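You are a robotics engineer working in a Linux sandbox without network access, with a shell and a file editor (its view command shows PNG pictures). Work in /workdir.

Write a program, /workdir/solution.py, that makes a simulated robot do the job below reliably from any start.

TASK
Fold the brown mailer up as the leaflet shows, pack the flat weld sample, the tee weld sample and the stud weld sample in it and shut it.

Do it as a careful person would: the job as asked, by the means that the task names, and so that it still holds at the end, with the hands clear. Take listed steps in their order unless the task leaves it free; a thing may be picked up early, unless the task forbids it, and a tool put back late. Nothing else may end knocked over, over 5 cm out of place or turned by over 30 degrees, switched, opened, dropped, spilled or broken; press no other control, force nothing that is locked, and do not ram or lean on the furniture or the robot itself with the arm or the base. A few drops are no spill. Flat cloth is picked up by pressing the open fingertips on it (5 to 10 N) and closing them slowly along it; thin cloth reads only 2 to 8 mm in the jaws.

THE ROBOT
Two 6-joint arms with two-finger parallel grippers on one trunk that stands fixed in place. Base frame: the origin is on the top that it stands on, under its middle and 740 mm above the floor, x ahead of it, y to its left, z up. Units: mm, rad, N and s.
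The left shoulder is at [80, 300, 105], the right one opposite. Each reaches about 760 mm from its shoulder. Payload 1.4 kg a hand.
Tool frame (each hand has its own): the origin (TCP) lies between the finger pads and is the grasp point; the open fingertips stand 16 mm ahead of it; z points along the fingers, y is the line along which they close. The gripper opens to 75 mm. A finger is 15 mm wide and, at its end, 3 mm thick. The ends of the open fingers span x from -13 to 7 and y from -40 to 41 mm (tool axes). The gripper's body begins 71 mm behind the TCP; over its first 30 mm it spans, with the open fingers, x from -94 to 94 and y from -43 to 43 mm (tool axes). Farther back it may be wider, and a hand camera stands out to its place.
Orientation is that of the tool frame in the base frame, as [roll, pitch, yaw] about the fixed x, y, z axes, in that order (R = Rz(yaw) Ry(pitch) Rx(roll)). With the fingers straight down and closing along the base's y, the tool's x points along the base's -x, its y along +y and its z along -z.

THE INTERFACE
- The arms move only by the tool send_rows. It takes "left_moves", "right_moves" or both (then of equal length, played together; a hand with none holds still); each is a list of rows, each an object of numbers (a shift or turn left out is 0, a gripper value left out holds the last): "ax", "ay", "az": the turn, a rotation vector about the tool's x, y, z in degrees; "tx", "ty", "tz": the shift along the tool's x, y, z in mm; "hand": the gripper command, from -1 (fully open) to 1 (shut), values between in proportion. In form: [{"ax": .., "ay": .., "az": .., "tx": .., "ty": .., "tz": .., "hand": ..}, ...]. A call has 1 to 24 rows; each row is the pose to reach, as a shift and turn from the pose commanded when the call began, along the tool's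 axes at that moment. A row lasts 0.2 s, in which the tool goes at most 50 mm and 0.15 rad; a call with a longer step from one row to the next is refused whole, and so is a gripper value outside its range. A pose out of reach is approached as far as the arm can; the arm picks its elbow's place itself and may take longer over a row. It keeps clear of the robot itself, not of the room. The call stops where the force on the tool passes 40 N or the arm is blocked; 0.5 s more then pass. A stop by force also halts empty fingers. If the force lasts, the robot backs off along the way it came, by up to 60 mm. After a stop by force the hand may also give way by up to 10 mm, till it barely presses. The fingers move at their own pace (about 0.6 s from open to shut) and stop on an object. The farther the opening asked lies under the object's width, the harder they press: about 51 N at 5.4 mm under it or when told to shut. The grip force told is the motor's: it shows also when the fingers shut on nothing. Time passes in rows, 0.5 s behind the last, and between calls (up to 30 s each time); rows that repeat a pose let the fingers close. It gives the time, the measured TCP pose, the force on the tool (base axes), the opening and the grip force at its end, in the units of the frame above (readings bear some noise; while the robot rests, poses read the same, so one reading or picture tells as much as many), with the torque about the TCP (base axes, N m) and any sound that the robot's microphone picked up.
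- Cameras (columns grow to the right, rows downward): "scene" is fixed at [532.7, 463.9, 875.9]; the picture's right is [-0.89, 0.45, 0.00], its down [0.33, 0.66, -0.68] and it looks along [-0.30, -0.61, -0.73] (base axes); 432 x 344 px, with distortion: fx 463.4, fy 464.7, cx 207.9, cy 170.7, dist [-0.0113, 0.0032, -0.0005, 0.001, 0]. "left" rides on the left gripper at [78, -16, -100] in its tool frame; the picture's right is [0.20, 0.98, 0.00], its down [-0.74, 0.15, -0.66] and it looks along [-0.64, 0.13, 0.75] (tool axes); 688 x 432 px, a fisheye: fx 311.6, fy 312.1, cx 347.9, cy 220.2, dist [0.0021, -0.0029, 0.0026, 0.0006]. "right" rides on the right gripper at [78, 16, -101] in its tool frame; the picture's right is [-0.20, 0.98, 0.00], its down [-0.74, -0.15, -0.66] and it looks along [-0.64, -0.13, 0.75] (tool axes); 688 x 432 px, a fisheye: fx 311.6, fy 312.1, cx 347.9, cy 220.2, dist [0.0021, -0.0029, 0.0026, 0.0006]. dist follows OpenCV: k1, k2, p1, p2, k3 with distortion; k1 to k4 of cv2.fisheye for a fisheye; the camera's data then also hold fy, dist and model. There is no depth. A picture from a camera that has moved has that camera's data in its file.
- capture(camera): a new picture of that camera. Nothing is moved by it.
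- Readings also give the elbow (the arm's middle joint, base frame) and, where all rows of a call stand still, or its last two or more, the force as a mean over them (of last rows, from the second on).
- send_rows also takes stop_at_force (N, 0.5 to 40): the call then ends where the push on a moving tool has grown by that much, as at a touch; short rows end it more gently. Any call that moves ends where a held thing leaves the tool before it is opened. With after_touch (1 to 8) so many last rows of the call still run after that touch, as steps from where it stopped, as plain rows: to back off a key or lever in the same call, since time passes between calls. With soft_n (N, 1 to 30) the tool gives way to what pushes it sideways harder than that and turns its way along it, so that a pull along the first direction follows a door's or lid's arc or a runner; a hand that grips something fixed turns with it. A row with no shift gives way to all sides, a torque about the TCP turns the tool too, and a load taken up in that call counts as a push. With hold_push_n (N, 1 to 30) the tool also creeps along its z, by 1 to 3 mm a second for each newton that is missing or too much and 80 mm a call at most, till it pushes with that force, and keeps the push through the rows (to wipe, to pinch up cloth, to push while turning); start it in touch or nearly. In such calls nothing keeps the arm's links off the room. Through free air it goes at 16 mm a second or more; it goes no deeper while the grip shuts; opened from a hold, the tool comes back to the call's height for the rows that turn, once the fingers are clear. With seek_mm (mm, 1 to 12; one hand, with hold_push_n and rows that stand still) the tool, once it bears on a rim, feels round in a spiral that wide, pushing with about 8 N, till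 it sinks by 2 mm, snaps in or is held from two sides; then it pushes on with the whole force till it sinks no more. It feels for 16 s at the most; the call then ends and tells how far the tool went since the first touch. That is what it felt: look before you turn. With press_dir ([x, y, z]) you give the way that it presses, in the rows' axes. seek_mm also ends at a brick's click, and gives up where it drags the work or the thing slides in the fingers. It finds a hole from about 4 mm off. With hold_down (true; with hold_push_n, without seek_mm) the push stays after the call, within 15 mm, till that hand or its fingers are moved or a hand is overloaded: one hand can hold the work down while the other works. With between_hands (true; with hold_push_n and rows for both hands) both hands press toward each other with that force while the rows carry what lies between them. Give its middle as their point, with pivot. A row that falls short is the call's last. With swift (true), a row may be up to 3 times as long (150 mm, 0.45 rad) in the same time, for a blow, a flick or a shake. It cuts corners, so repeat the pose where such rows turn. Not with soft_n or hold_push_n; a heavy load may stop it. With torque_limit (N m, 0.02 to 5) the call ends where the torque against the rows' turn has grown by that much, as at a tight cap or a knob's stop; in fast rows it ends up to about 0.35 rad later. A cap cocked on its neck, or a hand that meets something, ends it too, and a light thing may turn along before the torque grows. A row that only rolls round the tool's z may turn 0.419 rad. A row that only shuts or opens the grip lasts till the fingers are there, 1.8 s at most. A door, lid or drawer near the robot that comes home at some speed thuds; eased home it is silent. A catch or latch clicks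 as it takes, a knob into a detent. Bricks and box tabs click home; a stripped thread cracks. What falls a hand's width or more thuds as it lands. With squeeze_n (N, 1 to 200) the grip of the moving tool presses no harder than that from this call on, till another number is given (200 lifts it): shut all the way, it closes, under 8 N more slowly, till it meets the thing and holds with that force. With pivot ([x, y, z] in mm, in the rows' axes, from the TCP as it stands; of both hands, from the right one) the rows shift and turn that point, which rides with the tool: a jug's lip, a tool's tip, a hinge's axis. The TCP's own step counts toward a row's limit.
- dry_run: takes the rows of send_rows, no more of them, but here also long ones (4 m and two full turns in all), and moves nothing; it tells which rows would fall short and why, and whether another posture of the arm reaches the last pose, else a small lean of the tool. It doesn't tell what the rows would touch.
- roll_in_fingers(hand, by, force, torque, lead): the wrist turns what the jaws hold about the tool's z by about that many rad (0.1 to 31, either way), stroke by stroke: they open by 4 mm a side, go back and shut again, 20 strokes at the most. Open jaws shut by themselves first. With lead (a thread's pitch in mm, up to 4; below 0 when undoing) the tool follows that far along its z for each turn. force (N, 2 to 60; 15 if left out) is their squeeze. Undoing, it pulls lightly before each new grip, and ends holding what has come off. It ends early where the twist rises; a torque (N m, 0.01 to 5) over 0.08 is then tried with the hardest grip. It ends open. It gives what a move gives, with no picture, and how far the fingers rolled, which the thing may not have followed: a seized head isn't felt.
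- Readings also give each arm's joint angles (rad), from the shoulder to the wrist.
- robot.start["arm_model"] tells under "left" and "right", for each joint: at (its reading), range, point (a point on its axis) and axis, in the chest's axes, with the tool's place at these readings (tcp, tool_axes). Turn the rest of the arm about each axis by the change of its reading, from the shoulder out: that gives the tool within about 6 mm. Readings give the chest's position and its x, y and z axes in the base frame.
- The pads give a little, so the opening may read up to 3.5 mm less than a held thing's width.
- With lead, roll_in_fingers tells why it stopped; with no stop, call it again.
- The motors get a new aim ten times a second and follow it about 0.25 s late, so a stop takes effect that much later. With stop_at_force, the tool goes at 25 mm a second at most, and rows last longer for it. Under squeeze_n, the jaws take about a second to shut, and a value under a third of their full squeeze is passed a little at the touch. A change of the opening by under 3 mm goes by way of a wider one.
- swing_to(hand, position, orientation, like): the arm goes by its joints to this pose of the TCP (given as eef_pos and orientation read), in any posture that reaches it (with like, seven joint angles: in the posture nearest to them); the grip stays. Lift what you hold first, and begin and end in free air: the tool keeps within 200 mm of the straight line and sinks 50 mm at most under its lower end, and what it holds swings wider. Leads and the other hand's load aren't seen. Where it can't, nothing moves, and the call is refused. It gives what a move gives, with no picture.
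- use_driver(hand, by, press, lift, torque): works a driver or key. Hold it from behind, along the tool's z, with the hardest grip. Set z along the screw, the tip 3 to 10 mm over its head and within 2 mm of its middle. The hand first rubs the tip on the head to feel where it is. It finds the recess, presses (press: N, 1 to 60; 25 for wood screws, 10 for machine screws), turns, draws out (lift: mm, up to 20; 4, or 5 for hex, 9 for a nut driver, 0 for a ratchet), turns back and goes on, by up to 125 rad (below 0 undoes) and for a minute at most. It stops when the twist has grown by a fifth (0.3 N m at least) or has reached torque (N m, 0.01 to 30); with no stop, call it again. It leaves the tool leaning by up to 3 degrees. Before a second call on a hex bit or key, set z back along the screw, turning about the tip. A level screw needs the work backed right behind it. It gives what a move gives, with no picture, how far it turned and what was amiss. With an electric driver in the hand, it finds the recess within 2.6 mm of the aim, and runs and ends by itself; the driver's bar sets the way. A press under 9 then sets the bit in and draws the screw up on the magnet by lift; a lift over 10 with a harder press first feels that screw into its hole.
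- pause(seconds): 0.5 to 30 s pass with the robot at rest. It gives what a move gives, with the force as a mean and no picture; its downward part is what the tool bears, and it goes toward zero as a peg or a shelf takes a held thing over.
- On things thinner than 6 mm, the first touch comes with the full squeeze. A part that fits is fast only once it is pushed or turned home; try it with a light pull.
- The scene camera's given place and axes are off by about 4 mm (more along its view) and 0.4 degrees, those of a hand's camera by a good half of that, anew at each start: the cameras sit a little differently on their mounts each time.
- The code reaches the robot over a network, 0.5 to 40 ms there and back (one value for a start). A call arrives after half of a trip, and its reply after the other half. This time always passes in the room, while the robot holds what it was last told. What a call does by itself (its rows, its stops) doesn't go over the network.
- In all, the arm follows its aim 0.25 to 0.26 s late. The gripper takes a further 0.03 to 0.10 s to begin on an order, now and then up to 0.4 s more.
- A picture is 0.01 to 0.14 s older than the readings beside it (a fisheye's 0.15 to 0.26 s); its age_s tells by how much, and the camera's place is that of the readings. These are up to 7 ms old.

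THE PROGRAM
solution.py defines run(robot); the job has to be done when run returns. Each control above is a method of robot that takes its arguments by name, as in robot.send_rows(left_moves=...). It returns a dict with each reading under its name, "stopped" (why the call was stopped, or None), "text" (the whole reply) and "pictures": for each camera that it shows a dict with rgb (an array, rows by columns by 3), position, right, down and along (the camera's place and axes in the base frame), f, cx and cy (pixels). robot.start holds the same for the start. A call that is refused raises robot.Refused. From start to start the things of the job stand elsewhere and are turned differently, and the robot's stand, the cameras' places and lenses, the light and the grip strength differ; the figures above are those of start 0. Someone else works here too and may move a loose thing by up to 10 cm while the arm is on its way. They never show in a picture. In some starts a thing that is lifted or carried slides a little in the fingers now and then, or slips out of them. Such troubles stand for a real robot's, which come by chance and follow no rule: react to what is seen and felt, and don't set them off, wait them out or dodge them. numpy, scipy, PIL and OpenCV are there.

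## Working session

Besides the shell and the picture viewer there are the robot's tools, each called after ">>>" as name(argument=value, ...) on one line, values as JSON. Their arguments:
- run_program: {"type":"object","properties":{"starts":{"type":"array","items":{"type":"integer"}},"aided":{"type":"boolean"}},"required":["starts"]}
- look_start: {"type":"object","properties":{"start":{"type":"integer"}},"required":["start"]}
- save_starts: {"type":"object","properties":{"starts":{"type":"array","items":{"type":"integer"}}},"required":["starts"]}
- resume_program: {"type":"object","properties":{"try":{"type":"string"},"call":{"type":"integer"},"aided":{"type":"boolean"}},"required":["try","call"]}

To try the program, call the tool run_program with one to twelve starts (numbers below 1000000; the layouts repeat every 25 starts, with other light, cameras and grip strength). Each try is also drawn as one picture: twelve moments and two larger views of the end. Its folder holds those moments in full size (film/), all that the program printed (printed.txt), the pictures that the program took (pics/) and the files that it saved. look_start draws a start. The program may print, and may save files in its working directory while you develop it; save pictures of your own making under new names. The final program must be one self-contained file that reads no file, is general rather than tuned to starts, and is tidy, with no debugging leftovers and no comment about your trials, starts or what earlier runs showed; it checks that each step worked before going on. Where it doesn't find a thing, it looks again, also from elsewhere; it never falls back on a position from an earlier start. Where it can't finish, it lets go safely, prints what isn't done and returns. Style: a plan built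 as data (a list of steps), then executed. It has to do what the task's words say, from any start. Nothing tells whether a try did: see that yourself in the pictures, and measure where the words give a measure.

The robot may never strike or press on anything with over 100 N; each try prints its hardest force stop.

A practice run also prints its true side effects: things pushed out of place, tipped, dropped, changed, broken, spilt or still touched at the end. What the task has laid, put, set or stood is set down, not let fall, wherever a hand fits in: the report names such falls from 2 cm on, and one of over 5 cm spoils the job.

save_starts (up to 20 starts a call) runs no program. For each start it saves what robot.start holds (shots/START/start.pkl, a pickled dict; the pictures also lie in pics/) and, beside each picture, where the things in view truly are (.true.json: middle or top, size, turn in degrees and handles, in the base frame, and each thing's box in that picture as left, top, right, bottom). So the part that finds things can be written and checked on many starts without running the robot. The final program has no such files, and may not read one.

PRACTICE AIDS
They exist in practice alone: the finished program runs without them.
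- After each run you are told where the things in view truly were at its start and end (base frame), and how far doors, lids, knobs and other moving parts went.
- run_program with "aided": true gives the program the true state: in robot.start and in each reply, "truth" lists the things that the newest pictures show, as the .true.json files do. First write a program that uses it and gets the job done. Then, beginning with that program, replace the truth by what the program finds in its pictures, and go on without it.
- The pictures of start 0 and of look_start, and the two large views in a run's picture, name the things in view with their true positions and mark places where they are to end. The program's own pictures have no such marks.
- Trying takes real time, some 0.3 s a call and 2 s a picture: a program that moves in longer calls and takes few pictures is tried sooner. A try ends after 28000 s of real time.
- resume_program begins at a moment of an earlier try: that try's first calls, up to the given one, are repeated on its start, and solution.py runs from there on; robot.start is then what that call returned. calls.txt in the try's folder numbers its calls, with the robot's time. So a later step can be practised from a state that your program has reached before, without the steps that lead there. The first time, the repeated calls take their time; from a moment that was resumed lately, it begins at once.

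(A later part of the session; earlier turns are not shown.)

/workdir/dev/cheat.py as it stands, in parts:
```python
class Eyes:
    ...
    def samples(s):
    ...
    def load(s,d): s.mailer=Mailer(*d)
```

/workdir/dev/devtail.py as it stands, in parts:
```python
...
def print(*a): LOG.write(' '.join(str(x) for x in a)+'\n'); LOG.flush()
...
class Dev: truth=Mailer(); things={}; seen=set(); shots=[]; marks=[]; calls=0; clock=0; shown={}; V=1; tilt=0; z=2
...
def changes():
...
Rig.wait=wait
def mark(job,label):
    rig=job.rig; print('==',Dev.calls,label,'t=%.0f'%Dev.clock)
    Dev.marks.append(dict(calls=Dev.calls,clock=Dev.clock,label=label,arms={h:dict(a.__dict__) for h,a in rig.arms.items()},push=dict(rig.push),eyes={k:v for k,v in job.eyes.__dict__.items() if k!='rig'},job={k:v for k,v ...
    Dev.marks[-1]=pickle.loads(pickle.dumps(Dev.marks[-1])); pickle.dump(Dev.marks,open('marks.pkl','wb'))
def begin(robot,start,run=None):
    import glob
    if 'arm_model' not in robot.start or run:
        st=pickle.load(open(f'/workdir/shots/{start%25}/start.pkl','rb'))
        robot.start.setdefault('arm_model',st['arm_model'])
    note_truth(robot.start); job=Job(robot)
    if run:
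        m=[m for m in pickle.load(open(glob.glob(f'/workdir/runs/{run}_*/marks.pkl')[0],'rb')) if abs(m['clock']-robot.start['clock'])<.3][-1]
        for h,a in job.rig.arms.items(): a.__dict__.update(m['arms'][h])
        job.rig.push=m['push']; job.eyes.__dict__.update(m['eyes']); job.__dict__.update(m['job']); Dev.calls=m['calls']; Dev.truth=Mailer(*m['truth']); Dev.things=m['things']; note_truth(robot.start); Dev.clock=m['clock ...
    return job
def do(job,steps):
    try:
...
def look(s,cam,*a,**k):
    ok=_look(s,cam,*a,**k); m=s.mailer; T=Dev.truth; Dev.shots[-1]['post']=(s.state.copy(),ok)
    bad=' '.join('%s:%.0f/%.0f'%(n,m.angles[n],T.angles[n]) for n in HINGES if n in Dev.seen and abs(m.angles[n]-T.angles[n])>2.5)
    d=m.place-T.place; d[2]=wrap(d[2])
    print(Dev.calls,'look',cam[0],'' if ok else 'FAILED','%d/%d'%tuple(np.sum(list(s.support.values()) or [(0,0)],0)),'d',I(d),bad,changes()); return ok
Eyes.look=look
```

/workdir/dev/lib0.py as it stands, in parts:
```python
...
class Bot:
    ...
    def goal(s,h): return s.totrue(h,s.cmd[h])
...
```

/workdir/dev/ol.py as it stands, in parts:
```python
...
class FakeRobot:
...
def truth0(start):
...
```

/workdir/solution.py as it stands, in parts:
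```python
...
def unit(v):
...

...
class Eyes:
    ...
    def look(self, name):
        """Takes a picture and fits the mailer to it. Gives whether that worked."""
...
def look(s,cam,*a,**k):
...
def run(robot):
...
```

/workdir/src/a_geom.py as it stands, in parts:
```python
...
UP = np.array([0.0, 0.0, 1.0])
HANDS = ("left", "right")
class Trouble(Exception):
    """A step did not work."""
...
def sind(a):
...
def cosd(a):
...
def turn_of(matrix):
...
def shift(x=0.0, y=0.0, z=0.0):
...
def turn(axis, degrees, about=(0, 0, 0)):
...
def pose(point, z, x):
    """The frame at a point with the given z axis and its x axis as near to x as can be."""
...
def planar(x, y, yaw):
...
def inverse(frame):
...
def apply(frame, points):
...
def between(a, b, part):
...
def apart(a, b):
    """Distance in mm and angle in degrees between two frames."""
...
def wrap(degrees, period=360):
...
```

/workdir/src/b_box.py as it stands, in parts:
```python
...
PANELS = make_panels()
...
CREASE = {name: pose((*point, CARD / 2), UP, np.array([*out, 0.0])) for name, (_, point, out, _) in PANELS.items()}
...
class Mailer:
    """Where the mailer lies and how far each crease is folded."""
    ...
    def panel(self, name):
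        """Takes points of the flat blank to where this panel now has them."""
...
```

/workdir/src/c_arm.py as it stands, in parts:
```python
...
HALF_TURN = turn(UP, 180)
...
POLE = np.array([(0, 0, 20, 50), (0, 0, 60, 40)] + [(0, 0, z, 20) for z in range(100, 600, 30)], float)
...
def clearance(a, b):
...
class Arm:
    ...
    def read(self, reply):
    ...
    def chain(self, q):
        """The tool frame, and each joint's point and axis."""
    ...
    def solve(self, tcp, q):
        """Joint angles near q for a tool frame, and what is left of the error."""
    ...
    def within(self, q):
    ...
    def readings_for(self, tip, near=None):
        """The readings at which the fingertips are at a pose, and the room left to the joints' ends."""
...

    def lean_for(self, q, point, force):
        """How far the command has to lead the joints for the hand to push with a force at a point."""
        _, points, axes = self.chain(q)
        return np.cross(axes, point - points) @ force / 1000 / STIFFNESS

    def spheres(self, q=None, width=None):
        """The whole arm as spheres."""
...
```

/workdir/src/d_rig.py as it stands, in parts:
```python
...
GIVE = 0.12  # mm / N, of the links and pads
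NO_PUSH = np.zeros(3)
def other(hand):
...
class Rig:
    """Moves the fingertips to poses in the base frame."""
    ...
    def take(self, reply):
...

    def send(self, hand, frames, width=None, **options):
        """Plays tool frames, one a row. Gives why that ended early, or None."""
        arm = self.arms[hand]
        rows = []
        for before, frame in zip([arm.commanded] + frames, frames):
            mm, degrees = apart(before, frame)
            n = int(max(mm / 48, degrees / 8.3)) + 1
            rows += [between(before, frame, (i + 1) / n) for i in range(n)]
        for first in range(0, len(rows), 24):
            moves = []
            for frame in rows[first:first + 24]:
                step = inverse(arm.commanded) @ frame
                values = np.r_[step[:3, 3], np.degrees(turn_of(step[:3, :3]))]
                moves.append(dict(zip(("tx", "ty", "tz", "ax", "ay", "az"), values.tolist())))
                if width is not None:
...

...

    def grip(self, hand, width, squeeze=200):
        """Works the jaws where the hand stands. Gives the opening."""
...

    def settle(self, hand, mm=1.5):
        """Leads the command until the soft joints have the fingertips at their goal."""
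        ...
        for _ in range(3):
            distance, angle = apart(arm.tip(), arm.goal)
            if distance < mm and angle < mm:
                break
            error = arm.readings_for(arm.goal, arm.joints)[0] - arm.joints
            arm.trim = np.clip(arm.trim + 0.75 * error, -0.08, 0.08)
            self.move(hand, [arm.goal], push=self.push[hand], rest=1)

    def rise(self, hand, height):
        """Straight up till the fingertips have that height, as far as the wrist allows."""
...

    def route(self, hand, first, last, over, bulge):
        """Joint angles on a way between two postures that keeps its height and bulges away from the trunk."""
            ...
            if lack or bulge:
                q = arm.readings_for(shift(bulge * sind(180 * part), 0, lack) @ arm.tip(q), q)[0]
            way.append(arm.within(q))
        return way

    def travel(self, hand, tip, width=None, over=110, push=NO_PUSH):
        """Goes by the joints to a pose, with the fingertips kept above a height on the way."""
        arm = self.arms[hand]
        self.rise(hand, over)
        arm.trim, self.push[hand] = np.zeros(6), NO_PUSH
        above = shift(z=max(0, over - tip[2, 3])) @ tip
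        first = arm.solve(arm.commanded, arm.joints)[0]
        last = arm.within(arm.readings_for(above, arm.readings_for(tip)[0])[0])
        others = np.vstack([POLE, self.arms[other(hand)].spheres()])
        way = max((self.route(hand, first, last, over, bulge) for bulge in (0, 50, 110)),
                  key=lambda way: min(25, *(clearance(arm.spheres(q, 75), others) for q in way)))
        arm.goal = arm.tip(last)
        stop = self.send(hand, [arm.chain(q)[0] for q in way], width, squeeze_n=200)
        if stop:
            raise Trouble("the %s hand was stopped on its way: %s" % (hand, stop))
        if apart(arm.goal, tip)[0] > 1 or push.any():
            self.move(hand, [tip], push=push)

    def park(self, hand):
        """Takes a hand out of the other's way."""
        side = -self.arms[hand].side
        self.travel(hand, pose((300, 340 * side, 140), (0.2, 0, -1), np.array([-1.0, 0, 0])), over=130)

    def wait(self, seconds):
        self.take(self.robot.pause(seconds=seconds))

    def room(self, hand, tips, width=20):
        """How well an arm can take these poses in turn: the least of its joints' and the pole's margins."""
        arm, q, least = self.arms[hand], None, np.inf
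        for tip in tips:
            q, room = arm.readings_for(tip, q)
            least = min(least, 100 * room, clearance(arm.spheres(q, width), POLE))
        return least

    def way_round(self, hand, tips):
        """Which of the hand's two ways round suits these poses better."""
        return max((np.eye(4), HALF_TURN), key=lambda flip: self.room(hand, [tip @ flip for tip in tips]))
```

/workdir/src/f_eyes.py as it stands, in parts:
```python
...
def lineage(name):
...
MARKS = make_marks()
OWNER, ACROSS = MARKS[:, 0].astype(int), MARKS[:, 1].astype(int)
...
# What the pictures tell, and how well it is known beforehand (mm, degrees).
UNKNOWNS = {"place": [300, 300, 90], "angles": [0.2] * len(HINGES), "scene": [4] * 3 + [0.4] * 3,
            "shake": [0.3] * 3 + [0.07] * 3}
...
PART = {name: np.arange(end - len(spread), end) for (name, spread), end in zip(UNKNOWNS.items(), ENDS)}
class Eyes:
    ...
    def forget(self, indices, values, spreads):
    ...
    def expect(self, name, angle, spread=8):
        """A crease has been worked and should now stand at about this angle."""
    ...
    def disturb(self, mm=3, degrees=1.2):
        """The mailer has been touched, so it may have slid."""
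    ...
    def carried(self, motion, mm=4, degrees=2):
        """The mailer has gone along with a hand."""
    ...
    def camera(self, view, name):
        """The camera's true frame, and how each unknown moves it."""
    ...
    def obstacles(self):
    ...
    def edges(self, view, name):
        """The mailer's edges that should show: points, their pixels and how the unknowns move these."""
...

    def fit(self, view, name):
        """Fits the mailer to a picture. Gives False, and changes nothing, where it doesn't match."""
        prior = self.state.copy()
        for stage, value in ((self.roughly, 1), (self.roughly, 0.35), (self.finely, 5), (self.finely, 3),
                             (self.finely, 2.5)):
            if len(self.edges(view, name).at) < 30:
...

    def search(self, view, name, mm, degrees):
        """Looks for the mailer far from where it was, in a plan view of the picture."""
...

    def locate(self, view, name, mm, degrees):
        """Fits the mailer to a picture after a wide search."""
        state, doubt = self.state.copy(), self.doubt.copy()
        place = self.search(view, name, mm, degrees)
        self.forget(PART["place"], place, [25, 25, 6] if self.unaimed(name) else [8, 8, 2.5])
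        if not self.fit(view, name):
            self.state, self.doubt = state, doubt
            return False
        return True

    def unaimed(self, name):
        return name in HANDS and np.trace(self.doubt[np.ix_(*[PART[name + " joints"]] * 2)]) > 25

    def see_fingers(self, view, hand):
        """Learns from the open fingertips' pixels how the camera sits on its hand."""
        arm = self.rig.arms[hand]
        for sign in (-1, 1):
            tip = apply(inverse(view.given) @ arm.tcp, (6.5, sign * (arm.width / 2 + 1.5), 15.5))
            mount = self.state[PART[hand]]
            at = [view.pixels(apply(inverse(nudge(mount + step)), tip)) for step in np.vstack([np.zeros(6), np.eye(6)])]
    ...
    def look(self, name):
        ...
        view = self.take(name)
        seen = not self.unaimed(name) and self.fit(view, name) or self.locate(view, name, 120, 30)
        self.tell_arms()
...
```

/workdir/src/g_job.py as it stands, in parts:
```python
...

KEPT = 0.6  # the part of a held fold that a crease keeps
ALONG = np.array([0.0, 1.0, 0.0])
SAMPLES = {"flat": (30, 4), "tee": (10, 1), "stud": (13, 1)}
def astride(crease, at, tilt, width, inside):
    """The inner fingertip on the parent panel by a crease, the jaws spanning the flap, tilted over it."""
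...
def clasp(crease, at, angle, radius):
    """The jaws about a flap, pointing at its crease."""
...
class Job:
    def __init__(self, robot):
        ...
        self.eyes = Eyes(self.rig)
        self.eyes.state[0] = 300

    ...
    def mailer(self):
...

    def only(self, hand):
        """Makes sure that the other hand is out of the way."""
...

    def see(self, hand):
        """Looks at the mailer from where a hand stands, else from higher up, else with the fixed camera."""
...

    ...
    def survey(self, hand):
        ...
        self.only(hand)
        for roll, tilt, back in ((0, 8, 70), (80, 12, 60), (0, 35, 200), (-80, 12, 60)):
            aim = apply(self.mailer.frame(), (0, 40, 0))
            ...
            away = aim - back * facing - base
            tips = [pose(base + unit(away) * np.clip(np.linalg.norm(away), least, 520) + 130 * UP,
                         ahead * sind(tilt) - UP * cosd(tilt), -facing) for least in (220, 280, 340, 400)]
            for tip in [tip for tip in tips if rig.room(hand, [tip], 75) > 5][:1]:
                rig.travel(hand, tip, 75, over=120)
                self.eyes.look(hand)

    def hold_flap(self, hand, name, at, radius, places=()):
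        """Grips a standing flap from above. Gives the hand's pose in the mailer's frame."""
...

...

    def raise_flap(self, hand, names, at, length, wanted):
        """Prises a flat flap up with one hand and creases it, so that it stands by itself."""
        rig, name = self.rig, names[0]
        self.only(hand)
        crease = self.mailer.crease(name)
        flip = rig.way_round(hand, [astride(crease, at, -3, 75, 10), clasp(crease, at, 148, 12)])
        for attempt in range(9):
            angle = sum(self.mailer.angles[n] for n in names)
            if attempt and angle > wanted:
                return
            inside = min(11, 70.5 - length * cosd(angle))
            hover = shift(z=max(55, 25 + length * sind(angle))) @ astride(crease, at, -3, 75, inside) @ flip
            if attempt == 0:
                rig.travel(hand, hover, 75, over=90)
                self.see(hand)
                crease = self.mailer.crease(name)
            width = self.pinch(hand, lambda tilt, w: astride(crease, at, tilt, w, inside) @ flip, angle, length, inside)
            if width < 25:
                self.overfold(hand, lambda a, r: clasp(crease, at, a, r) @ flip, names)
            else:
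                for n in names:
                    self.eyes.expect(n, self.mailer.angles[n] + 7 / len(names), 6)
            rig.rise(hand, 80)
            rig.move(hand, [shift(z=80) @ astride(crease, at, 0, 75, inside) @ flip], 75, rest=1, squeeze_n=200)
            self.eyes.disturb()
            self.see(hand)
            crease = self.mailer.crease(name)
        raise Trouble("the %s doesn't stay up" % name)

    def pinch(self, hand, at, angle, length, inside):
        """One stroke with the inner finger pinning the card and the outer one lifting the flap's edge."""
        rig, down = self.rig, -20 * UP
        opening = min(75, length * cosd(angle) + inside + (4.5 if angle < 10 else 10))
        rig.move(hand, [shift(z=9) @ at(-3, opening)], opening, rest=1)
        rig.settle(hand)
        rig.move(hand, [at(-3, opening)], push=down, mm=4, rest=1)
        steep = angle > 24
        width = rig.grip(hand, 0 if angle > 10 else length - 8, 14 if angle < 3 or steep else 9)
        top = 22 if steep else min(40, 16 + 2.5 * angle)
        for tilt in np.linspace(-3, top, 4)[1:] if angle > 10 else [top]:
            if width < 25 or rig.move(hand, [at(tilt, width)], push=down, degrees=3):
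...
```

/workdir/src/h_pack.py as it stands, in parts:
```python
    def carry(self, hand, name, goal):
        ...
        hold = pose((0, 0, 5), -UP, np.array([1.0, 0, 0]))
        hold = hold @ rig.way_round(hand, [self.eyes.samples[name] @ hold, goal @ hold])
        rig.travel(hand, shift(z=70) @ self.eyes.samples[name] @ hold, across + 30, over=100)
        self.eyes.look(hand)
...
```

View /workdir/runs/026_start3/film.png

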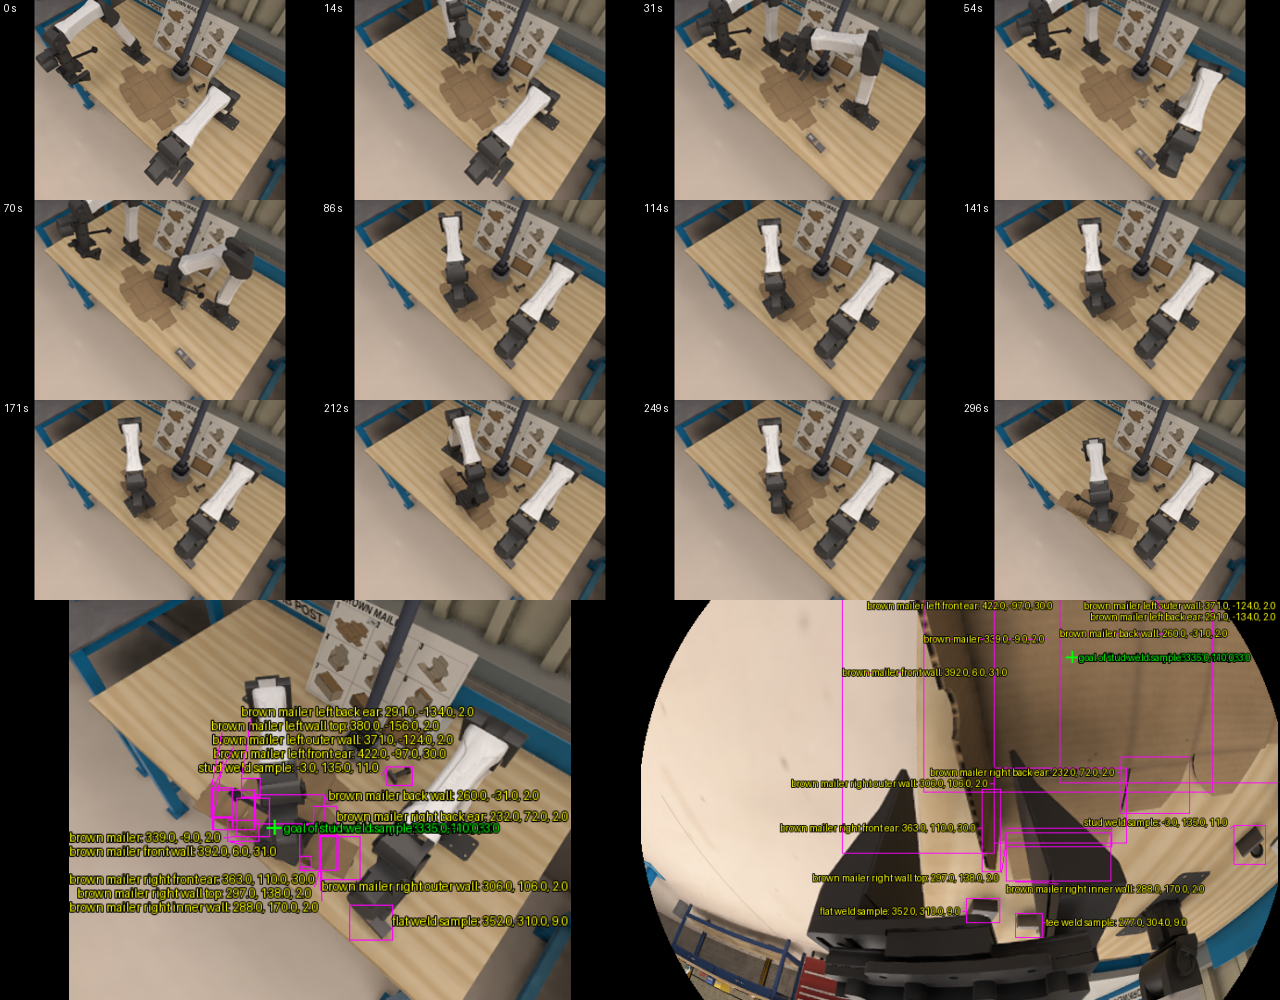

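```bash
cd /workdir
python3 - <<'E'
p='src/c_arm.py'; s=open(p).read()
s=s.replace('''    def lean_for(''','''    def nearest(self, tip, near):
        """Readings that put the fingertips at a point, the hand leaning where the wrist is at its end."""
        for _ in range(4):
            near, room = self.readings_for(tip, near)
            excess = (self.within(near) - near)[3:]
            if np.abs(excess).max() < 0.003:
                break
            axis = excess @ self.chain(near)[2][3:]
            tip = turn(axis, np.degrees(np.linalg.norm(axis)), tip[:3, 3]) @ tip
        return self.within(near), room

    def lean_for(''')
open(p,'w').write(s)
p='src/d_rig.py'; s=open(p).read()
a=s.index('    def send('); b=s.index('    def grip(')
s=s[:a]+'''    def send(self, hand, frames, widths=None, **options):
        """Plays tool frames, one a row, with one opening or one for each. Gives why that ended early, or None."""
        arm = self.arms[hand]
        rows = []
        for before, frame, width in zip([arm.commanded] + frames, frames, np.broadcast_to(widths, len(frames))):
            mm, degrees = apart(before, frame)
            n = int(max(mm / 48, degrees / 8.3)) + 1
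            rows += [(between(before, frame, (i + 1) / n), width) for i in range(n)]
        for first in range(0, len(rows), 24):
            moves = []
            for frame, width in rows[first:first + 24]:
                step = inverse(arm.commanded) @ frame
                values = np.r_[step[:3, 3], np.degrees(turn_of(step[:3, :3]))]
                moves.append(dict(zip(("tx", "ty", "tz", "ax", "ay", "az"), values.tolist())))
                if width is not None:
                    moves[-1]["hand"] = float(1 - np.clip(width, 0, 75) / 37.5)
            reply = self.take(self.robot.send_rows(**{hand + "_moves": moves}, **options))
            arm.commanded = frame
            stop = reply["stopped"] or next((str(value) for key, value in reply.items() if "reach" in key), None)
            if stop:
                arm.commanded, arm.goal, arm.trim, self.push[hand] = arm.tcp, arm.tip(), np.zeros(6), NO_PUSH
                return stop
        return None

    def command(self, hand, tip, push, near):
        """The joint command for the fingertips to be at a pose and push with a force."""
        arm = self.arms[hand]
        q, room = arm.nearest(shift(*(GIVE * push)) @ tip, near)
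        if room < -0.1:
            raise Trouble("a pose is out of the %s arm's reach" % hand)
        return arm.within(q + arm.trim + arm.lean_for(q, tip[:3, 3], push))

    def move(self, hand, tips, widths=None, push=NO_PUSH, mm=30, degrees=6, rest=0, **options):
        """Goes in straight lines through poses; the push is reached at the first of them."""
        arm = self.arms[hand]
        rows, q, push = [], arm.joints, np.asarray(push, float)
        for tip, width in zip(tips, np.broadcast_to(widths, len(tips))):
            distance, angle = apart(arm.goal, tip)
            n = int(max(distance / mm, angle / degrees, np.linalg.norm(push - self.push[hand]) / 7)) + 1
            for part in np.arange(1, n + 1) / n:
                q = self.command(hand, between(arm.goal, tip, part), self.push[hand] * (1 - part) + push * part, q)
                rows.append((arm.chain(q)[0], width))
            arm.goal, self.push[hand] = tip, push
        return self.send(hand, *map(list, zip(*rows, *rows[-1:] * rest)), **options)

'''+s[b:]
a=s.index('    def rise('); b=s.index('    def route(')
s=s[:a]+'''    def rise(self, hand, height, width=None):
        """Straight up till the fingertips have that height."""
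        arm = self.arms[hand]
        arm.trim = np.zeros(6)
        if arm.goal[2, 3] < height - 8:
            self.move(hand, [shift(z=height - arm.goal[2, 3]) @ arm.goal], width)

'''+s[b:]
s=s.replace("q = arm.readings_for(shift(bulge * sind(180 * part), 0, lack) @ arm.tip(q), q)[0]\n            way.append(arm.within(q))","q = arm.nearest(shift(bulge * sind(180 * part), 0, lack) @ arm.tip(q), q)[0]\n            way.append(q)")
s=s.replace("last = arm.within(arm.readings_for(above, arm.readings_for(tip)[0])[0])","last = arm.nearest(above, arm.readings_for(tip)[0])[0]")
s=s.replace("error = arm.readings_for(arm.goal, arm.joints)[0] - arm.joints","error = arm.nearest(arm.goal, arm.joints)[0] - arm.joints")
s=s.replace("""            distance, angle = apart(arm.tip(), arm.goal)
            if distance < mm and angle < mm:
                break
            error = arm.nearest(arm.goal, arm.joints)[0] - arm.joints
""","""            error = arm.nearest(arm.goal, arm.joints)[0] - arm.joints
            if max(apart(arm.tip(), arm.tip(arm.joints + error))) < mm:
                break
""").replace("def settle(self, hand, mm=1.5):","def settle(self, hand, mm=2):")
open(p,'w').write(s)

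p='src/f_eyes.py'; s=open(p).read()
a=s.index('    def locate('); b=s.index('    def unaimed(')
s=s[:a]+'''    def locate(self, view, name, mm, degrees):
        """Fits the mailer to a picture after a wide search. A small shift is put down to the camera."""
        state, doubt = self.state.copy(), self.doubt.copy()
        place = self.search(view, name, mm, degrees)
        self.state[PART["place"]] = place
        moves = self.edges(view, name).moves
        seen = moves @ (self.state - state)
        step = np.linalg.solve(np.linalg.inv(doubt) + moves.T @ moves / 900, moves.T @ seen / 900)
        if step @ np.linalg.solve(doubt, step) + np.sum((seen - moves @ step) ** 2) / 900 < 16:
            self.state, prior = state + step, state
        else:
            self.forget(PART["place"], place, [30, 30, 8])
            prior = self.state.copy()
        if self.fit(view, name, prior, 0.5 if self.unaimed(name) else 0.25):
            return True
        self.state, self.doubt = state, doubt
        return False

'''+s[b:]
s=s.replace('''    def fit(self, view, name):
        """Fits the mailer to a picture. Gives False, and changes nothing, where it doesn't match."""
        prior = self.state.copy()
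        for stage, value in ((self.roughly, 1), (self.roughly, 0.35), (self.finely, 5), (self.finely, 3),
                             (self.finely, 2.5)):''','''    def fit(self, view, name, prior, share=1.0):
        """Fits the mailer to a picture. Gives False, and is back at the prior, where it doesn't match."""
        for stage, value in ((self.roughly, share), (self.roughly, 0.35 * share), (self.finely, 5),
                             (self.finely, 3), (self.finely, 2.5)):''')
s=s.replace("not self.unaimed(name) and self.fit(view, name) or","not self.unaimed(name) and self.fit(view, name, self.state.copy()) or")
s=s.replace('"place": [300, 300, 90]','"place": [30, 30, 8]')
open(p,'w').write(s)

p='src/g_job.py'; s=open(p).read()
a=s.index('    def raise_flap(')
s=s[:a]+'''    def raise_flap(self, hand, names, at, length, wanted):
        """Prises a flat flap up with one hand and creases it, so that it stands by itself."""
        rig, name = self.rig, names[0]
        self.only(hand)
        crease = self.mailer.crease(name)
        flip = rig.way_round(hand, [astride(crease, at, -3, 75, 10), clasp(crease, at, 148, length - 18)])
        rig.travel(hand, shift(z=65) @ astride(crease, at, 0, 75, 10) @ flip, 75, over=90)
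        for _ in range(7):
            self.see(hand)
            angle = sum(self.mailer.angles[n] for n in names)
            if angle > wanted:
                return
            crease = self.mailer.crease(name) @ shift(y=at)
            if angle < 17:
                guess = self.prise(hand, crease, flip, angle, length)
            else:
                guess = self.overfold(hand, crease, flip, angle, length)
            for n in names:
                self.eyes.expect(n, guess / len(names), 10 / len(names) ** 0.5)
            self.eyes.disturb(4, 1.5)
            rig.move(hand, [shift(z=45 + 0.5 * guess) @ astride(crease, 0, 0, 75, 10) @ flip], 75)
        raise Trouble("the %s doesn't stay up" % name)

    def prise(self, hand, crease, flip, angle, length):
        """One finger pins the card by the crease and the other lifts the flap's edge. Gives the likely set."""
        rig, down = self.rig, -20 * UP
        inside = min(11, 70.5 - length * cosd(angle))
        opening = min(75, length * cosd(angle) + inside + 4.5)

        def at(tilt, width):
            return astride(crease, 0, tilt, width, inside) @ flip

        rig.move(hand, [shift(z=9) @ at(-3, opening)], opening, rest=1)
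        rig.settle(hand)
        rig.move(hand, [at(-3, opening)], push=down, mm=4, rest=1)
        width = rig.grip(hand, length - 14, 14)
        rig.move(hand, [at(16, width)], push=down, degrees=3)
        tilt = 16
        if rig.arms[hand].width > length - 8:
            width, tilt = rig.arms[hand].width, 40
            rig.move(hand, [at(tilt, width - 6)], push=down, degrees=3, rest=15)
        rig.move(hand, [at(tilt, 75)], 75, push=down, rest=1, squeeze_n=200)
        rig.move(hand, [shift(z=15) @ at(tilt, 75)])
        return max(angle, tilt / 2)

    def grab(self, hand, crease, flip, angle, length):
        """Closes the rising jaws on a slanting flap's end, which stands it up. Gives the radius of the grip."""
        rig, overlap = self.rig, min(20, length * sind(angle) - 3)

        def at(slant, lead):
            tip = length * sind(slant) - overlap
            middle = (tip * cosd(slant) / sind(slant) + length * cosd(slant)) / 2
            return crease @ pose((middle, 0, tip + lead), -UP, ALONG) @ flip

        span = 3 + overlap * cosd(angle) / sind(angle)
        rig.move(hand, [shift(z=overlap + 8) @ at(angle, 0), at(angle, 0)], max(span + 16, 36), rest=1)
        widths = np.linspace(span, 3, int(span / 6) + 1)
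        tips = [at(np.degrees(np.arctan2(overlap, width - 3)), 2) for width in widths]
        rig.move(hand, [at(angle, 0), *tips, tips[-1]], [span + 4, span + 4, *widths[:-1], 0], mm=8, rest=1)
        return length - overlap + 2

    def overfold(self, hand, crease, flip, angle, length):
        """Folds a flap far over between the jaws and holds it till its crease has set. Gives the likely set."""
        rig = self.rig
        radius = self.grab(hand, crease, flip, angle, length)
        caught = 1 < rig.arms[hand].width < 6
        if caught:
            rig.move(hand, [clasp(crease, 0, a, radius) @ flip for a in (105, 120, 135, 151)], degrees=5.1)
            rig.wait(14)
            rig.move(hand, [clasp(crease, 0, a, radius) @ flip for a in (135, 120, 105, 90)], degrees=7.6)
        rig.grip(hand, 50)
        rig.rise(hand, length + 15)
        return 85 if caught else angle + 10
'''
s=s.replace('KEPT = 0.6  # the part of a held fold that a crease keeps\n','')
s=s.replace("self.eyes.state[0] = 300","self.eyes.state[PART[\"place\"]] = 300, 0, 0")
open(p,'w').write(s)
p='dev/devtail.py'; s=open(p).read()
s=s.replace("def mark(job,label):\n    rig=job.rig; print('==',Dev.calls,label,'t=%.0f'%Dev.clock)","def mark(job,label):\n    rig=job.rig; label and print('==',Dev.calls,label,'t=%.0f'%Dev.clock)")
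s=s.replace("bad,changes()); return ok","bad,changes()); mark(Dev.job,None); return ok").replace("job=Job(robot)\n","job=Dev.job=Job(robot)\n")
s=s.replace("def begin(robot,start,run=None):\n    import glob\n    if 'arm_model' not in robot.start or run:\n        st=pickle.load(open(f'/workdir/shots/{start%25}/start.pkl','rb'))\n        robot.start.setdefault('arm_model',st['arm_model'])","def begin(robot,run=None):\n    import glob\n    if run: robot.start.setdefault('arm_model',pickle.load(open('/workdir/shots/%d/start.pkl'%(int(run.split('start')[1])%25),'rb'))['arm_model'])")
s=s.replace("glob.glob(f'/workdir/runs/{run}_*/marks.pkl')[0]","f'/workdir/runs/{run}/marks.pkl'")
open(p,'w').write(s)
p='dev/fake2'; s=open(p).read()
s=s.replace("glob.glob(f'/workdir/runs/{sys.argv[2]}_*/marks.pkl')[0]","glob.glob(f'/workdir/runs/{sys.argv[2]}*/marks.pkl')[0]").replace("a.width=max(2,","a.width=max(2.5,")
open(p,'w').write(s)
E
python3 - <<'E'
exec(open('/workdir/dev/ol.py').read())
for s in range(25):
    T=truth0(s); m=T['brown mailer']; L=[t for n,t in T.items() if 'leaf' in n or 'card' in n or 'sheet' in n]
    print(s,m['centre'][:2],m['yaw'],[(n[:4],[int(v) for v in t['centre'][:2]]) for n,t in T.items() if 'weld' in n and 'goal' not in n],[(n,t['centre'],t['size'],t['yaw'],t['tilt']) for n,t in T.items() if 'weld' not in n and 'mailer' not in n])
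E
```

```text
0 [191.0, -166.0] 71.0 [('flat', [189, 89]), ('tee ', [8, 102]), ('stud', [315, 6])] []
1 [223.0, -222.0] 63.0 [('flat', [294, 95]), ('tee ', [208, 31]), ('stud', [87, -75])] []
2 [173.0, -106.0] 110.0 [('flat', [211, 122]), ('tee ', [225, 212]), ('stud', [87, 85])] []
3 [223.0, -50.0] 75.0 [('flat', [326, 233]), ('tee ', [134, 122]), ('stud', [-3, 135])] []
4 [256.0, -234.0] 125.0 [('flat', [335, 131]), ('tee ', [156, 86]), ('stud', [115, -10])] []
5 [223.0, 132.0] 87.0 [('flat', [232, 581]), ('stud', [51, 667])] []
6 [192.0, 105.0] 65.0 [('flat', [175, 482]), ('tee ', [56, 541]), ('stud', [185, 382])] []
7 [179.0, 184.0] 84.0 [('flat', [72, 652]), ('tee ', [169, 505]), ('stud', [65, 526])] []
8 [158.0, -103.0] 103.0 [('flat', [208, 213]), ('tee ', [271, 70]), ('stud', [81, 132])] []
9 [243.0, -164.0] -3.0 [('flat', [37, 149]), ('tee ', [329, 241]), ('stud', [361, 51])] []
10 [239.0, -282.0] 84.0 [('flat', [291, 41]), ('tee ', [172, 223]), ('stud', [117, -31])] []
11 [199.0, -210.0] 92.0 [('flat', [139, 166]), ('tee ', [262, 158]), ('stud', [-3, 146])] []
12 [176.0, -178.0] 82.0 [('flat', [379, -15]), ('tee ', [337, 97]), ('stud', [108, 84])] []
13 [207.0, -97.0] 103.0 [('flat', [263, 112]), ('tee ', [363, 48]), ('stud', [103, 72])] []
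14 [184.0, -88.0] 101.0 [('flat', [311, 157]), ('tee ', [129, 152]), ('stud', [178, 68])] []
15 [292.0, 229.0] 105.0 [('flat', [313, 585]), ('tee ', [203, 625]), ('stud', [-4, 506])] []
16 [191.0, -135.0] 114.0 [('flat', [260, 54]), ('tee ', [184, 138]), ('stud', [90, 70])] []
17 [256.0, -336.0] 120.0 [('flat', [315, -97]), ('tee ', [296, 118]), ('stud', [235, 6])] []
18 [186.0, -169.0] 51.0 [('flat', [223, 51]), ('tee ', [369, -94]), ('stud', [336, 87])] []
19 [250.0, 147.0] 122.0 [('flat', [106, 469]), ('tee ', [166, 587]), ('stud', [343, 540])] []
20 [231.0, 130.0] 101.0 [('flat', [166, 580]), ('tee ', [175, 396]), ('stud', [46, 571])] []
21 [266.0, -266.0] 72.0 [('flat', [243, 62]), ('tee ', [86, 148]), ('stud', [7, 166])] []
22 [252.0, -297.0] -42.0 [('flat', [509, -535]), ('tee ', [657, -259]), ('stud', [529, -352])] []
23 [299.0, -350.0] 119.0 [('flat', [275, -51]), ('tee ', [220, 201]), ('stud', [116, 14])] []
24 [176.0, -69.0] 77.0 [('flat', [149, 211]), ('tee ', [322, 87]), ('stud', [203, 127])] []
```

```bash
cd /workdir; dev/mk2 <<'E'
def run(robot):
    job=begin(robot); Dev.V=1; three=Dev.truth.place[1]<0
    do(job,[('find_mailer',),('survey','right'),('survey','left')])
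    for h in HANDS: print(job.eyes.state[PART[h+' joints']],np.sqrt(np.diag(job.eyes.doubt))[PART[h+' joints']],job.eyes.state[PART[h]])
    if three: do(job,[('carry','left','flat',planar(265,385,0)),('carry','left','tee',planar(270,310,0))])
    Dev.V=2
    do(job,[('raise_flap','right',['front'],25,61,75),('drag','right',(330,0,108))])
E
dev/fake2 3; dev/fake2 7
```

```text
2 ('find_mailer',) t=0 pics=1 {'gap': 999, 'pole': 999, 'table': 999, 'short': 0}
6 ('survey', 'right') t=11 pics=5 {'gap': 215, 'pole': 9, 'table': 111, 'short': 0}
11 ('survey', 'left') t=23 pics=8 {'gap': 169, 'pole': 29, 'table': 111, 'short': 0}
23 ('carry', 'left', 'flat') t=41 pics=11 {'gap': 311, 'pole': 90, 'table': 34, 'short': 0}
36 ('carry', 'left', 'tee') t=58 pics=14 {'gap': 247, 'pole': 63, 'table': 34, 'short': 0}
TROUBLE the front doesn't stay up
87 trouble t=119 pics=21 {'gap': 142, 'pole': 151, 'table': 17, 'short': 0}
2 ('find_mailer',) t=0 pics=1 {'gap': 999, 'pole': 999, 'table': 999, 'short': 0}
5 ('survey', 'right') t=11 pics=4 {'gap': 1, 'pole': 14, 'table': 107, 'short': 0}
9 ('survey', 'left') t=25 pics=7 {'gap': 7, 'pole': 23, 'table': 109, 'short': 0}
TROUBLE a pose is out of the right arm's reach
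11 trouble t=34 pics=7 {'gap': 7, 'pole': 94, 'table': 88, 'short': 0}
```

```bash
cd /workdir; python3 - <<'E'
p='src/d_rig.py'; s=open(p).read()
a=s.index('    def travel(')
s=s[:a]+'''    def travel(self, hand, tip, width=None, over=110, push=NO_PUSH):
        """Goes by the joints to a pose, with the fingertips kept above a height on the way."""
        arm = self.arms[hand]
        self.rise(hand, over)
        arm.trim, self.push[hand] = np.zeros(6), NO_PUSH
        above = shift(z=max(0, over - tip[2, 3])) @ tip
        first = arm.solve(arm.commanded, arm.joints)[0]
        last = arm.nearest(above, arm.readings_for(tip)[0])[0]
        others = np.vstack([POLE, self.arms[other(hand)].spheres()])
        way = max((self.route(hand, first, last, over, bulge) for bulge in (0, 50, 110)),
                  key=lambda way: min(25, *(clearance(arm.spheres(q, 75), others) for q in way)))
        arm.goal = arm.tip(last)
        stop = self.send(hand, [arm.chain(q)[0] for q in way], width, squeeze_n=200)
        if stop:
            raise Trouble("the %s hand was stopped on its way: %s" % (hand, stop))
        if apart(arm.goal, tip)[0] > 1 or push.any():
            self.move(hand, [tip], push=push)

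    def postures(self, hand, tips):
        """The readings for poses taken in turn, each with the room left to the joints' ends."""
        q = None
        for tip in tips:
            q, room = self.arms[hand].readings_for(tip, q)
            yield q, room

    def make_way(self, hand, tips):
        """Swings the other arm aside, as far as these poses need it."""
        arm, idle = self.arms[hand], self.arms[other(hand)]
        needed = [q for q, _ in self.postures(hand, tips)]
        needed += [arm.joints + (needed[0] - arm.joints) * part for part in (0.33, 0.67)]
        taken = np.vstack([arm.spheres(q, 75) for q in needed])
        if clearance(idle.spheres(), taken) > 70:
            return
        for degrees in range(5, 90, 16):
            out = apply(turn(UP, -degrees * idle.side), (1, 0, 0))
            aside = pose(idle.points[0] * (1, 1, 0) + 270 * out + 140 * UP, 0.2 * out - UP, -out)
            if clearance(idle.spheres(idle.readings_for(aside)[0]), taken) > 80:
                break
        self.travel(idle.name, aside, over=130)

    def wait(self, seconds):
        self.take(self.robot.pause(seconds=seconds))

    def room(self, hand, tips, obstacles=POLE, width=20):
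        """How well an arm can take these poses: the least margin of its joints (rad / 100) and to obstacles (mm)."""
        return min(min(100 * room + 4, clearance(self.arms[hand].spheres(q, width), obstacles))
                   for q, room in self.postures(hand, tips))

    def choose(self, ways, hands=HANDS, obstacles=POLE, width=20):
        """From ways, which map keys to poses: the best hand, key and way round of the hand."""
        options = [(hand, key, flip) for key in ways for hand in hands for flip in (np.eye(4), HALF_TURN)]
        rooms = [self.room(hand, [tip @ flip for tip in ways[key]], obstacles, width) for hand, key, flip in options]
        if max(rooms) < -8:
            raise Trouble("neither arm has room for this step")
        return options[np.argmax(rooms)]
'''
open(p,'w').write(s)

p='src/g_job.py'; s=open(p).read()
a=s.index('    def only('); b=s.index('    def see(')
s=s[:a]+'''    def obstacles(self, *worked):
        """The pole and the edges of the standing panels, but for those being worked, as spheres."""
        frames = np.array([self.mailer.panel(name) for name in PANELS])[OWNER]
        points = np.einsum("nij,nj->ni", frames, np.c_[MARKS[:, 2:4], np.ones((len(MARKS), 2))])[:, :3]
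        free = np.array([not set(lineage(name)) & set(worked) for name in PANELS])[OWNER] & (points[:, 2] > 12)
        return np.vstack([POLE, np.c_[points, np.full(len(points), -3)][free][::2]])

'''+s[b:]
s=s.replace("        self.only(hand)\n        for roll","        for roll").replace("""                rig.travel(hand, tip, 75, over=120)
""","""                rig.make_way(hand, [tip])
                rig.travel(hand, tip, 75, over=120)
""").replace("rig.room(hand, [tip], 75) > 5","rig.room(hand, [tip], width=75) > 12")
a=s.index('    def hold_flap('); b=s.index('    def prise(')
s=s[:a]+'''    def hold_flap(self, hand, name, hold, radius):
        """Grips a standing flap from above, at a pose in the mailer's frame."""
        rig = self.rig
        rig.travel(hand, shift(z=85 - radius) @ self.mailer.frame() @ hold, 60, over=100)
        self.see(hand)
        rig.move(hand, [self.mailer.frame() @ hold], rest=1)
        if not 1 < rig.grip(hand, 0) < 6:
            raise Trouble("the %s hand has missed the %s" % (hand, name))

    def drag(self, goal):
        """Takes the mailer to a place by its front wall."""
        rig, here = self.rig, self.mailer.place
        way = np.r_[np.subtract(goal, here)[:2], wrap(goal[2] - here[2])]
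        places = [planar(*(here + way * part)) for part in np.linspace(0, 1, 7)]
        holds = {at: clasp(CREASE["front"], at, 90, 42) for at in (25, -25, 60, -60)}
        hand, at, flip = rig.choose({at: [place @ hold for place in places] for at, hold in holds.items()})
        hold = holds[at] @ flip
        rig.make_way(hand, [place @ hold for place in places])
        self.hold_flap(hand, "front", hold, 42)
        before = rig.arms[hand].tip()
        rig.move(hand, [shift(z=2) @ place @ hold for place in places[1:]] + [places[-1] @ hold], mm=22, degrees=5,
                 rest=1)
        self.eyes.carried(rig.arms[hand].tip() @ inverse(before))
        rig.grip(hand, 50)
        rig.rise(hand, 90)

    def raise_flap(self, names, spots, length, wanted):
        """Prises a flat flap up with one hand and creases it, so that it stands by itself."""
        rig, name = self.rig, names[0]
        crease = self.mailer.crease(name)
        ways = {at: [astride(crease, at, -3, 75, 10), astride(crease, at, 40, 55, 10),
                     clasp(crease, at, 120, length - 18), clasp(crease, at, 150, length - 18)] for at in spots}
        hand, at, flip = rig.choose(ways, obstacles=self.obstacles(name))
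        rig.make_way(hand, [tip @ flip for tip in ways[at]])
        rig.travel(hand, shift(z=65) @ astride(crease, at, 0, 75, 10) @ flip, 75, over=90)
        for _ in range(7):
            self.see(hand)
            angle = sum(self.mailer.angles[n] for n in names)
            if angle > wanted:
                return
            crease = self.mailer.crease(name) @ shift(y=at)
            if angle < 17:
                guess = self.prise(hand, crease, flip, angle, length)
            else:
                guess = self.overfold(hand, crease, flip, angle, length)
            for n in names:
                self.eyes.expect(n, guess / len(names), 10 / len(names) ** 0.5)
            self.eyes.disturb(4, 1.5)
            rig.move(hand, [shift(z=45 + 0.5 * guess) @ astride(crease, 0, 0, 75, 10) @ flip], 75)
        raise Trouble("the %s doesn't stay up" % name)

'''+s[b:]
open(p,'w').write(s)
p='src/h_pack.py'; s=open(p).read()
s=s.replace("        self.only(hand)\n","").replace("""hold = hold @ rig.way_round(hand, [self.eyes.samples[name] @ hold, goal @ hold])
""","""hold = hold @ rig.choose({0: [self.eyes.samples[name] @ hold, goal @ hold]}, [hand])[2]
        rig.make_way(hand, [self.eyes.samples[name] @ hold, goal @ hold])
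""")
open(p,'w').write(s)
p='dev/fake2'; s=open(p).read()
s=s.replace("if len(sys.argv)==2:","_prise=Job.prise\nJob.prise=lambda *a:_prise(*a)*0+20\nif len(sys.argv)==2:")
s=s.replace("a.width=max(2.5,37.5*(1-m['hand']))","a.width=max(2.5,37.5*(1-m['hand']))+(9 if 14==o.get('squeeze_n') else 0)")
open(p,'w').write(s)
E
dev/mk2 <<'E'
def run(robot):
    job=begin(robot); Dev.V=1; three=Dev.truth.place[1]<0
    do(job,[('find_mailer',),('survey','right'),('survey','left')])
    for h in HANDS: print(job.eyes.state[PART[h+' joints']],np.sqrt(np.diag(job.eyes.doubt))[PART[h+' joints']],job.eyes.state[PART[h]])
    if three: do(job,[('carry','left','flat',planar(265,385,0)),('carry','left','tee',planar(270,310,0))])
    Dev.V=2
    do(job,[('raise_flap',['front'],(25,-25),61,75),('drag',(330,0,108))])
E
dev/fake2 3; dev/fake2 7
```

```text
2 ('find_mailer',) t=0 pics=1 {'gap': 999, 'pole': 999, 'table': 999, 'short': 0}
6 ('survey', 'right') t=11 pics=5 {'gap': 160, 'pole': 29, 'table': 111, 'short': 0}
11 ('survey', 'left') t=23 pics=8 {'gap': 163, 'pole': 29, 'table': 111, 'short': 0}
23 ('carry', 'left', 'flat') t=41 pics=11 {'gap': 311, 'pole': 90, 'table': 34, 'short': 0}
36 ('carry', 'left', 'tee') t=58 pics=14 {'gap': 246, 'pole': 63, 'table': 34, 'short': 0}
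54 ('raise_flap', ['front'], (25, -25)) t=103 pics=17 {'gap': 89, 'pole': 35, 'table': -4, 'short': 0}
64 ('drag', (330, 0, 108)) t=118 pics=18 {'gap': 97, 'pole': 151, 'table': 74, 'short': 0}
2 ('find_mailer',) t=0 pics=1 {'gap': 999, 'pole': 999, 'table': 999, 'short': 0}
3 ('survey', 'right') t=4 pics=2 {'gap': 220, 'pole': 14, 'table': 117, 'short': 0}
7 ('survey', 'left') t=17 pics=5 {'gap': 233, 'pole': 23, 'table': 117, 'short': 0}
25 ('raise_flap', ['front'], (25, -25)) t=60 pics=8 {'gap': 320, 'pole': 35, 'table': -5, 'short': 0}
33 ('drag', (330, 0, 108)) t=70 pics=9 {'gap': 202, 'pole': 195, 'table': 72, 'short': 0}
```

```bash
cd /workdir; cat > /tmp/t3.py <<'E'
exec(open('/workdir/dev/ol.py').read())
rig=Rig(FakeRobot(3)); m=Mailer((223,-50,75)); c=m.crease('front')
for h in HANDS:
  for f in(np.eye(4),HALF_TURN):
    for r in(18,43):
      q,room=list(rig.postures(h,[clasp(c,25,a,r)@f for a in(90,120,151)]))[-1]; S=rig.arms[h].spheres(q,3); z=S[:,2]-S[:,3]; z[S[:,3]<7]=99; z[-1]=99; k=np.argsort(z)[:3]; print(h,f[0,0],r,'room %.2f'%room,q,k,z[k],S[k,3],len(S))
E
python3 /tmp/t3.py
```

```text
left 1.0 18 room 0.58 [ 1.5  0.4  2.2 -0.1  2.5 -0.7] [11 12 13] [8.7 8.9 9. ] [17. 17. 17.] 54
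left 1.0 43 room 0.55 [ 1.5  0.4  2.2  0.   2.6 -0.6] [11 12 13] [20.6 20.7 20.7] [17. 17. 17.] 54
left -1.0 18 room -0.23 [ 1.3  0.2  2.6 -0.4  2.4  2.3] [27 26 25] [8.7 8.9 9.2] [17. 17. 17.] 54
left -1.0 43 room -0.33 [ 1.4  0.1  2.6 -0.2  2.5  2.4] [27 26 25] [20.3 20.5 20.7] [17. 17. 17.] 54
right 1.0 18 room -182.83 [1.4 0.3 2.4 0.7 2.6 2.5] [ 4 20 22] [-17.   -5.9   0.1] [16.  9. 13.] 54
right 1.0 43 room -213.79 [1.5 0.2 2.3 0.9 2.6 2.5] [ 4 20  3] [-11.4   8.6  14.8] [16.  9.  8.] 54
right -1.0 18 room 0.48 [1.4 0.6 1.9 0.8 2.6 0.2] [27 26 25] [8.9 9.1 9.4] [17. 17. 17.] 54
right -1.0 43 room 0.49 [1.5 0.6 1.8 1.  2.6 0.3] [27 26 25] [21.1 21.4 21.7] [17. 17. 17.] 54
```

```bash
cd /workdir; python3 - <<'E'
p='src/g_job.py'; s=open(p).read()
a=s.index('            tips = [pose(base + unit(away)'); b=s.index('    def hold_flap(')
s=s[:a]+'''            reaches = sorted(range(220, 500, 40), key=lambda reach: abs(reach - np.linalg.norm(away)))
            tips = (pose(base + unit(away) * reach + 130 * UP, ahead * sind(lean) - UP * cosd(lean), -facing)
                    for reach in reaches for lean in (tilt, tilt + 12))
            tip = next((tip for tip in tips if rig.room(hand, [tip], width=75) > 12), None)
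            if tip is not None:
                rig.make_way(hand, [tip])
                rig.travel(hand, tip, 75, over=120)
                self.eyes.look(hand)

'''+s[b:]
open(p,'w').write(s)
E
tail -7 solution.py > /tmp/exp; dev/mk2 < /tmp/exp; dev/fake2 7
```

```text
2 ('find_mailer',) t=0 pics=1 {'gap': 999, 'pole': 999, 'table': 999, 'short': 0}
9 ('survey', 'right') t=17 pics=5 {'gap': 56, 'pole': 13, 'table': 113, 'short': 0}
13 ('survey', 'left') t=33 pics=8 {'gap': 91, 'pole': 23, 'table': 114, 'short': 0}
31 ('raise_flap', ['front'], (25, -25)) t=76 pics=11 {'gap': 320, 'pole': 35, 'table': -5, 'short': 0}
39 ('drag', (330, 0, 108)) t=86 pics=12 {'gap': 202, 'pole': 195, 'table': 72, 'short': 0}
```

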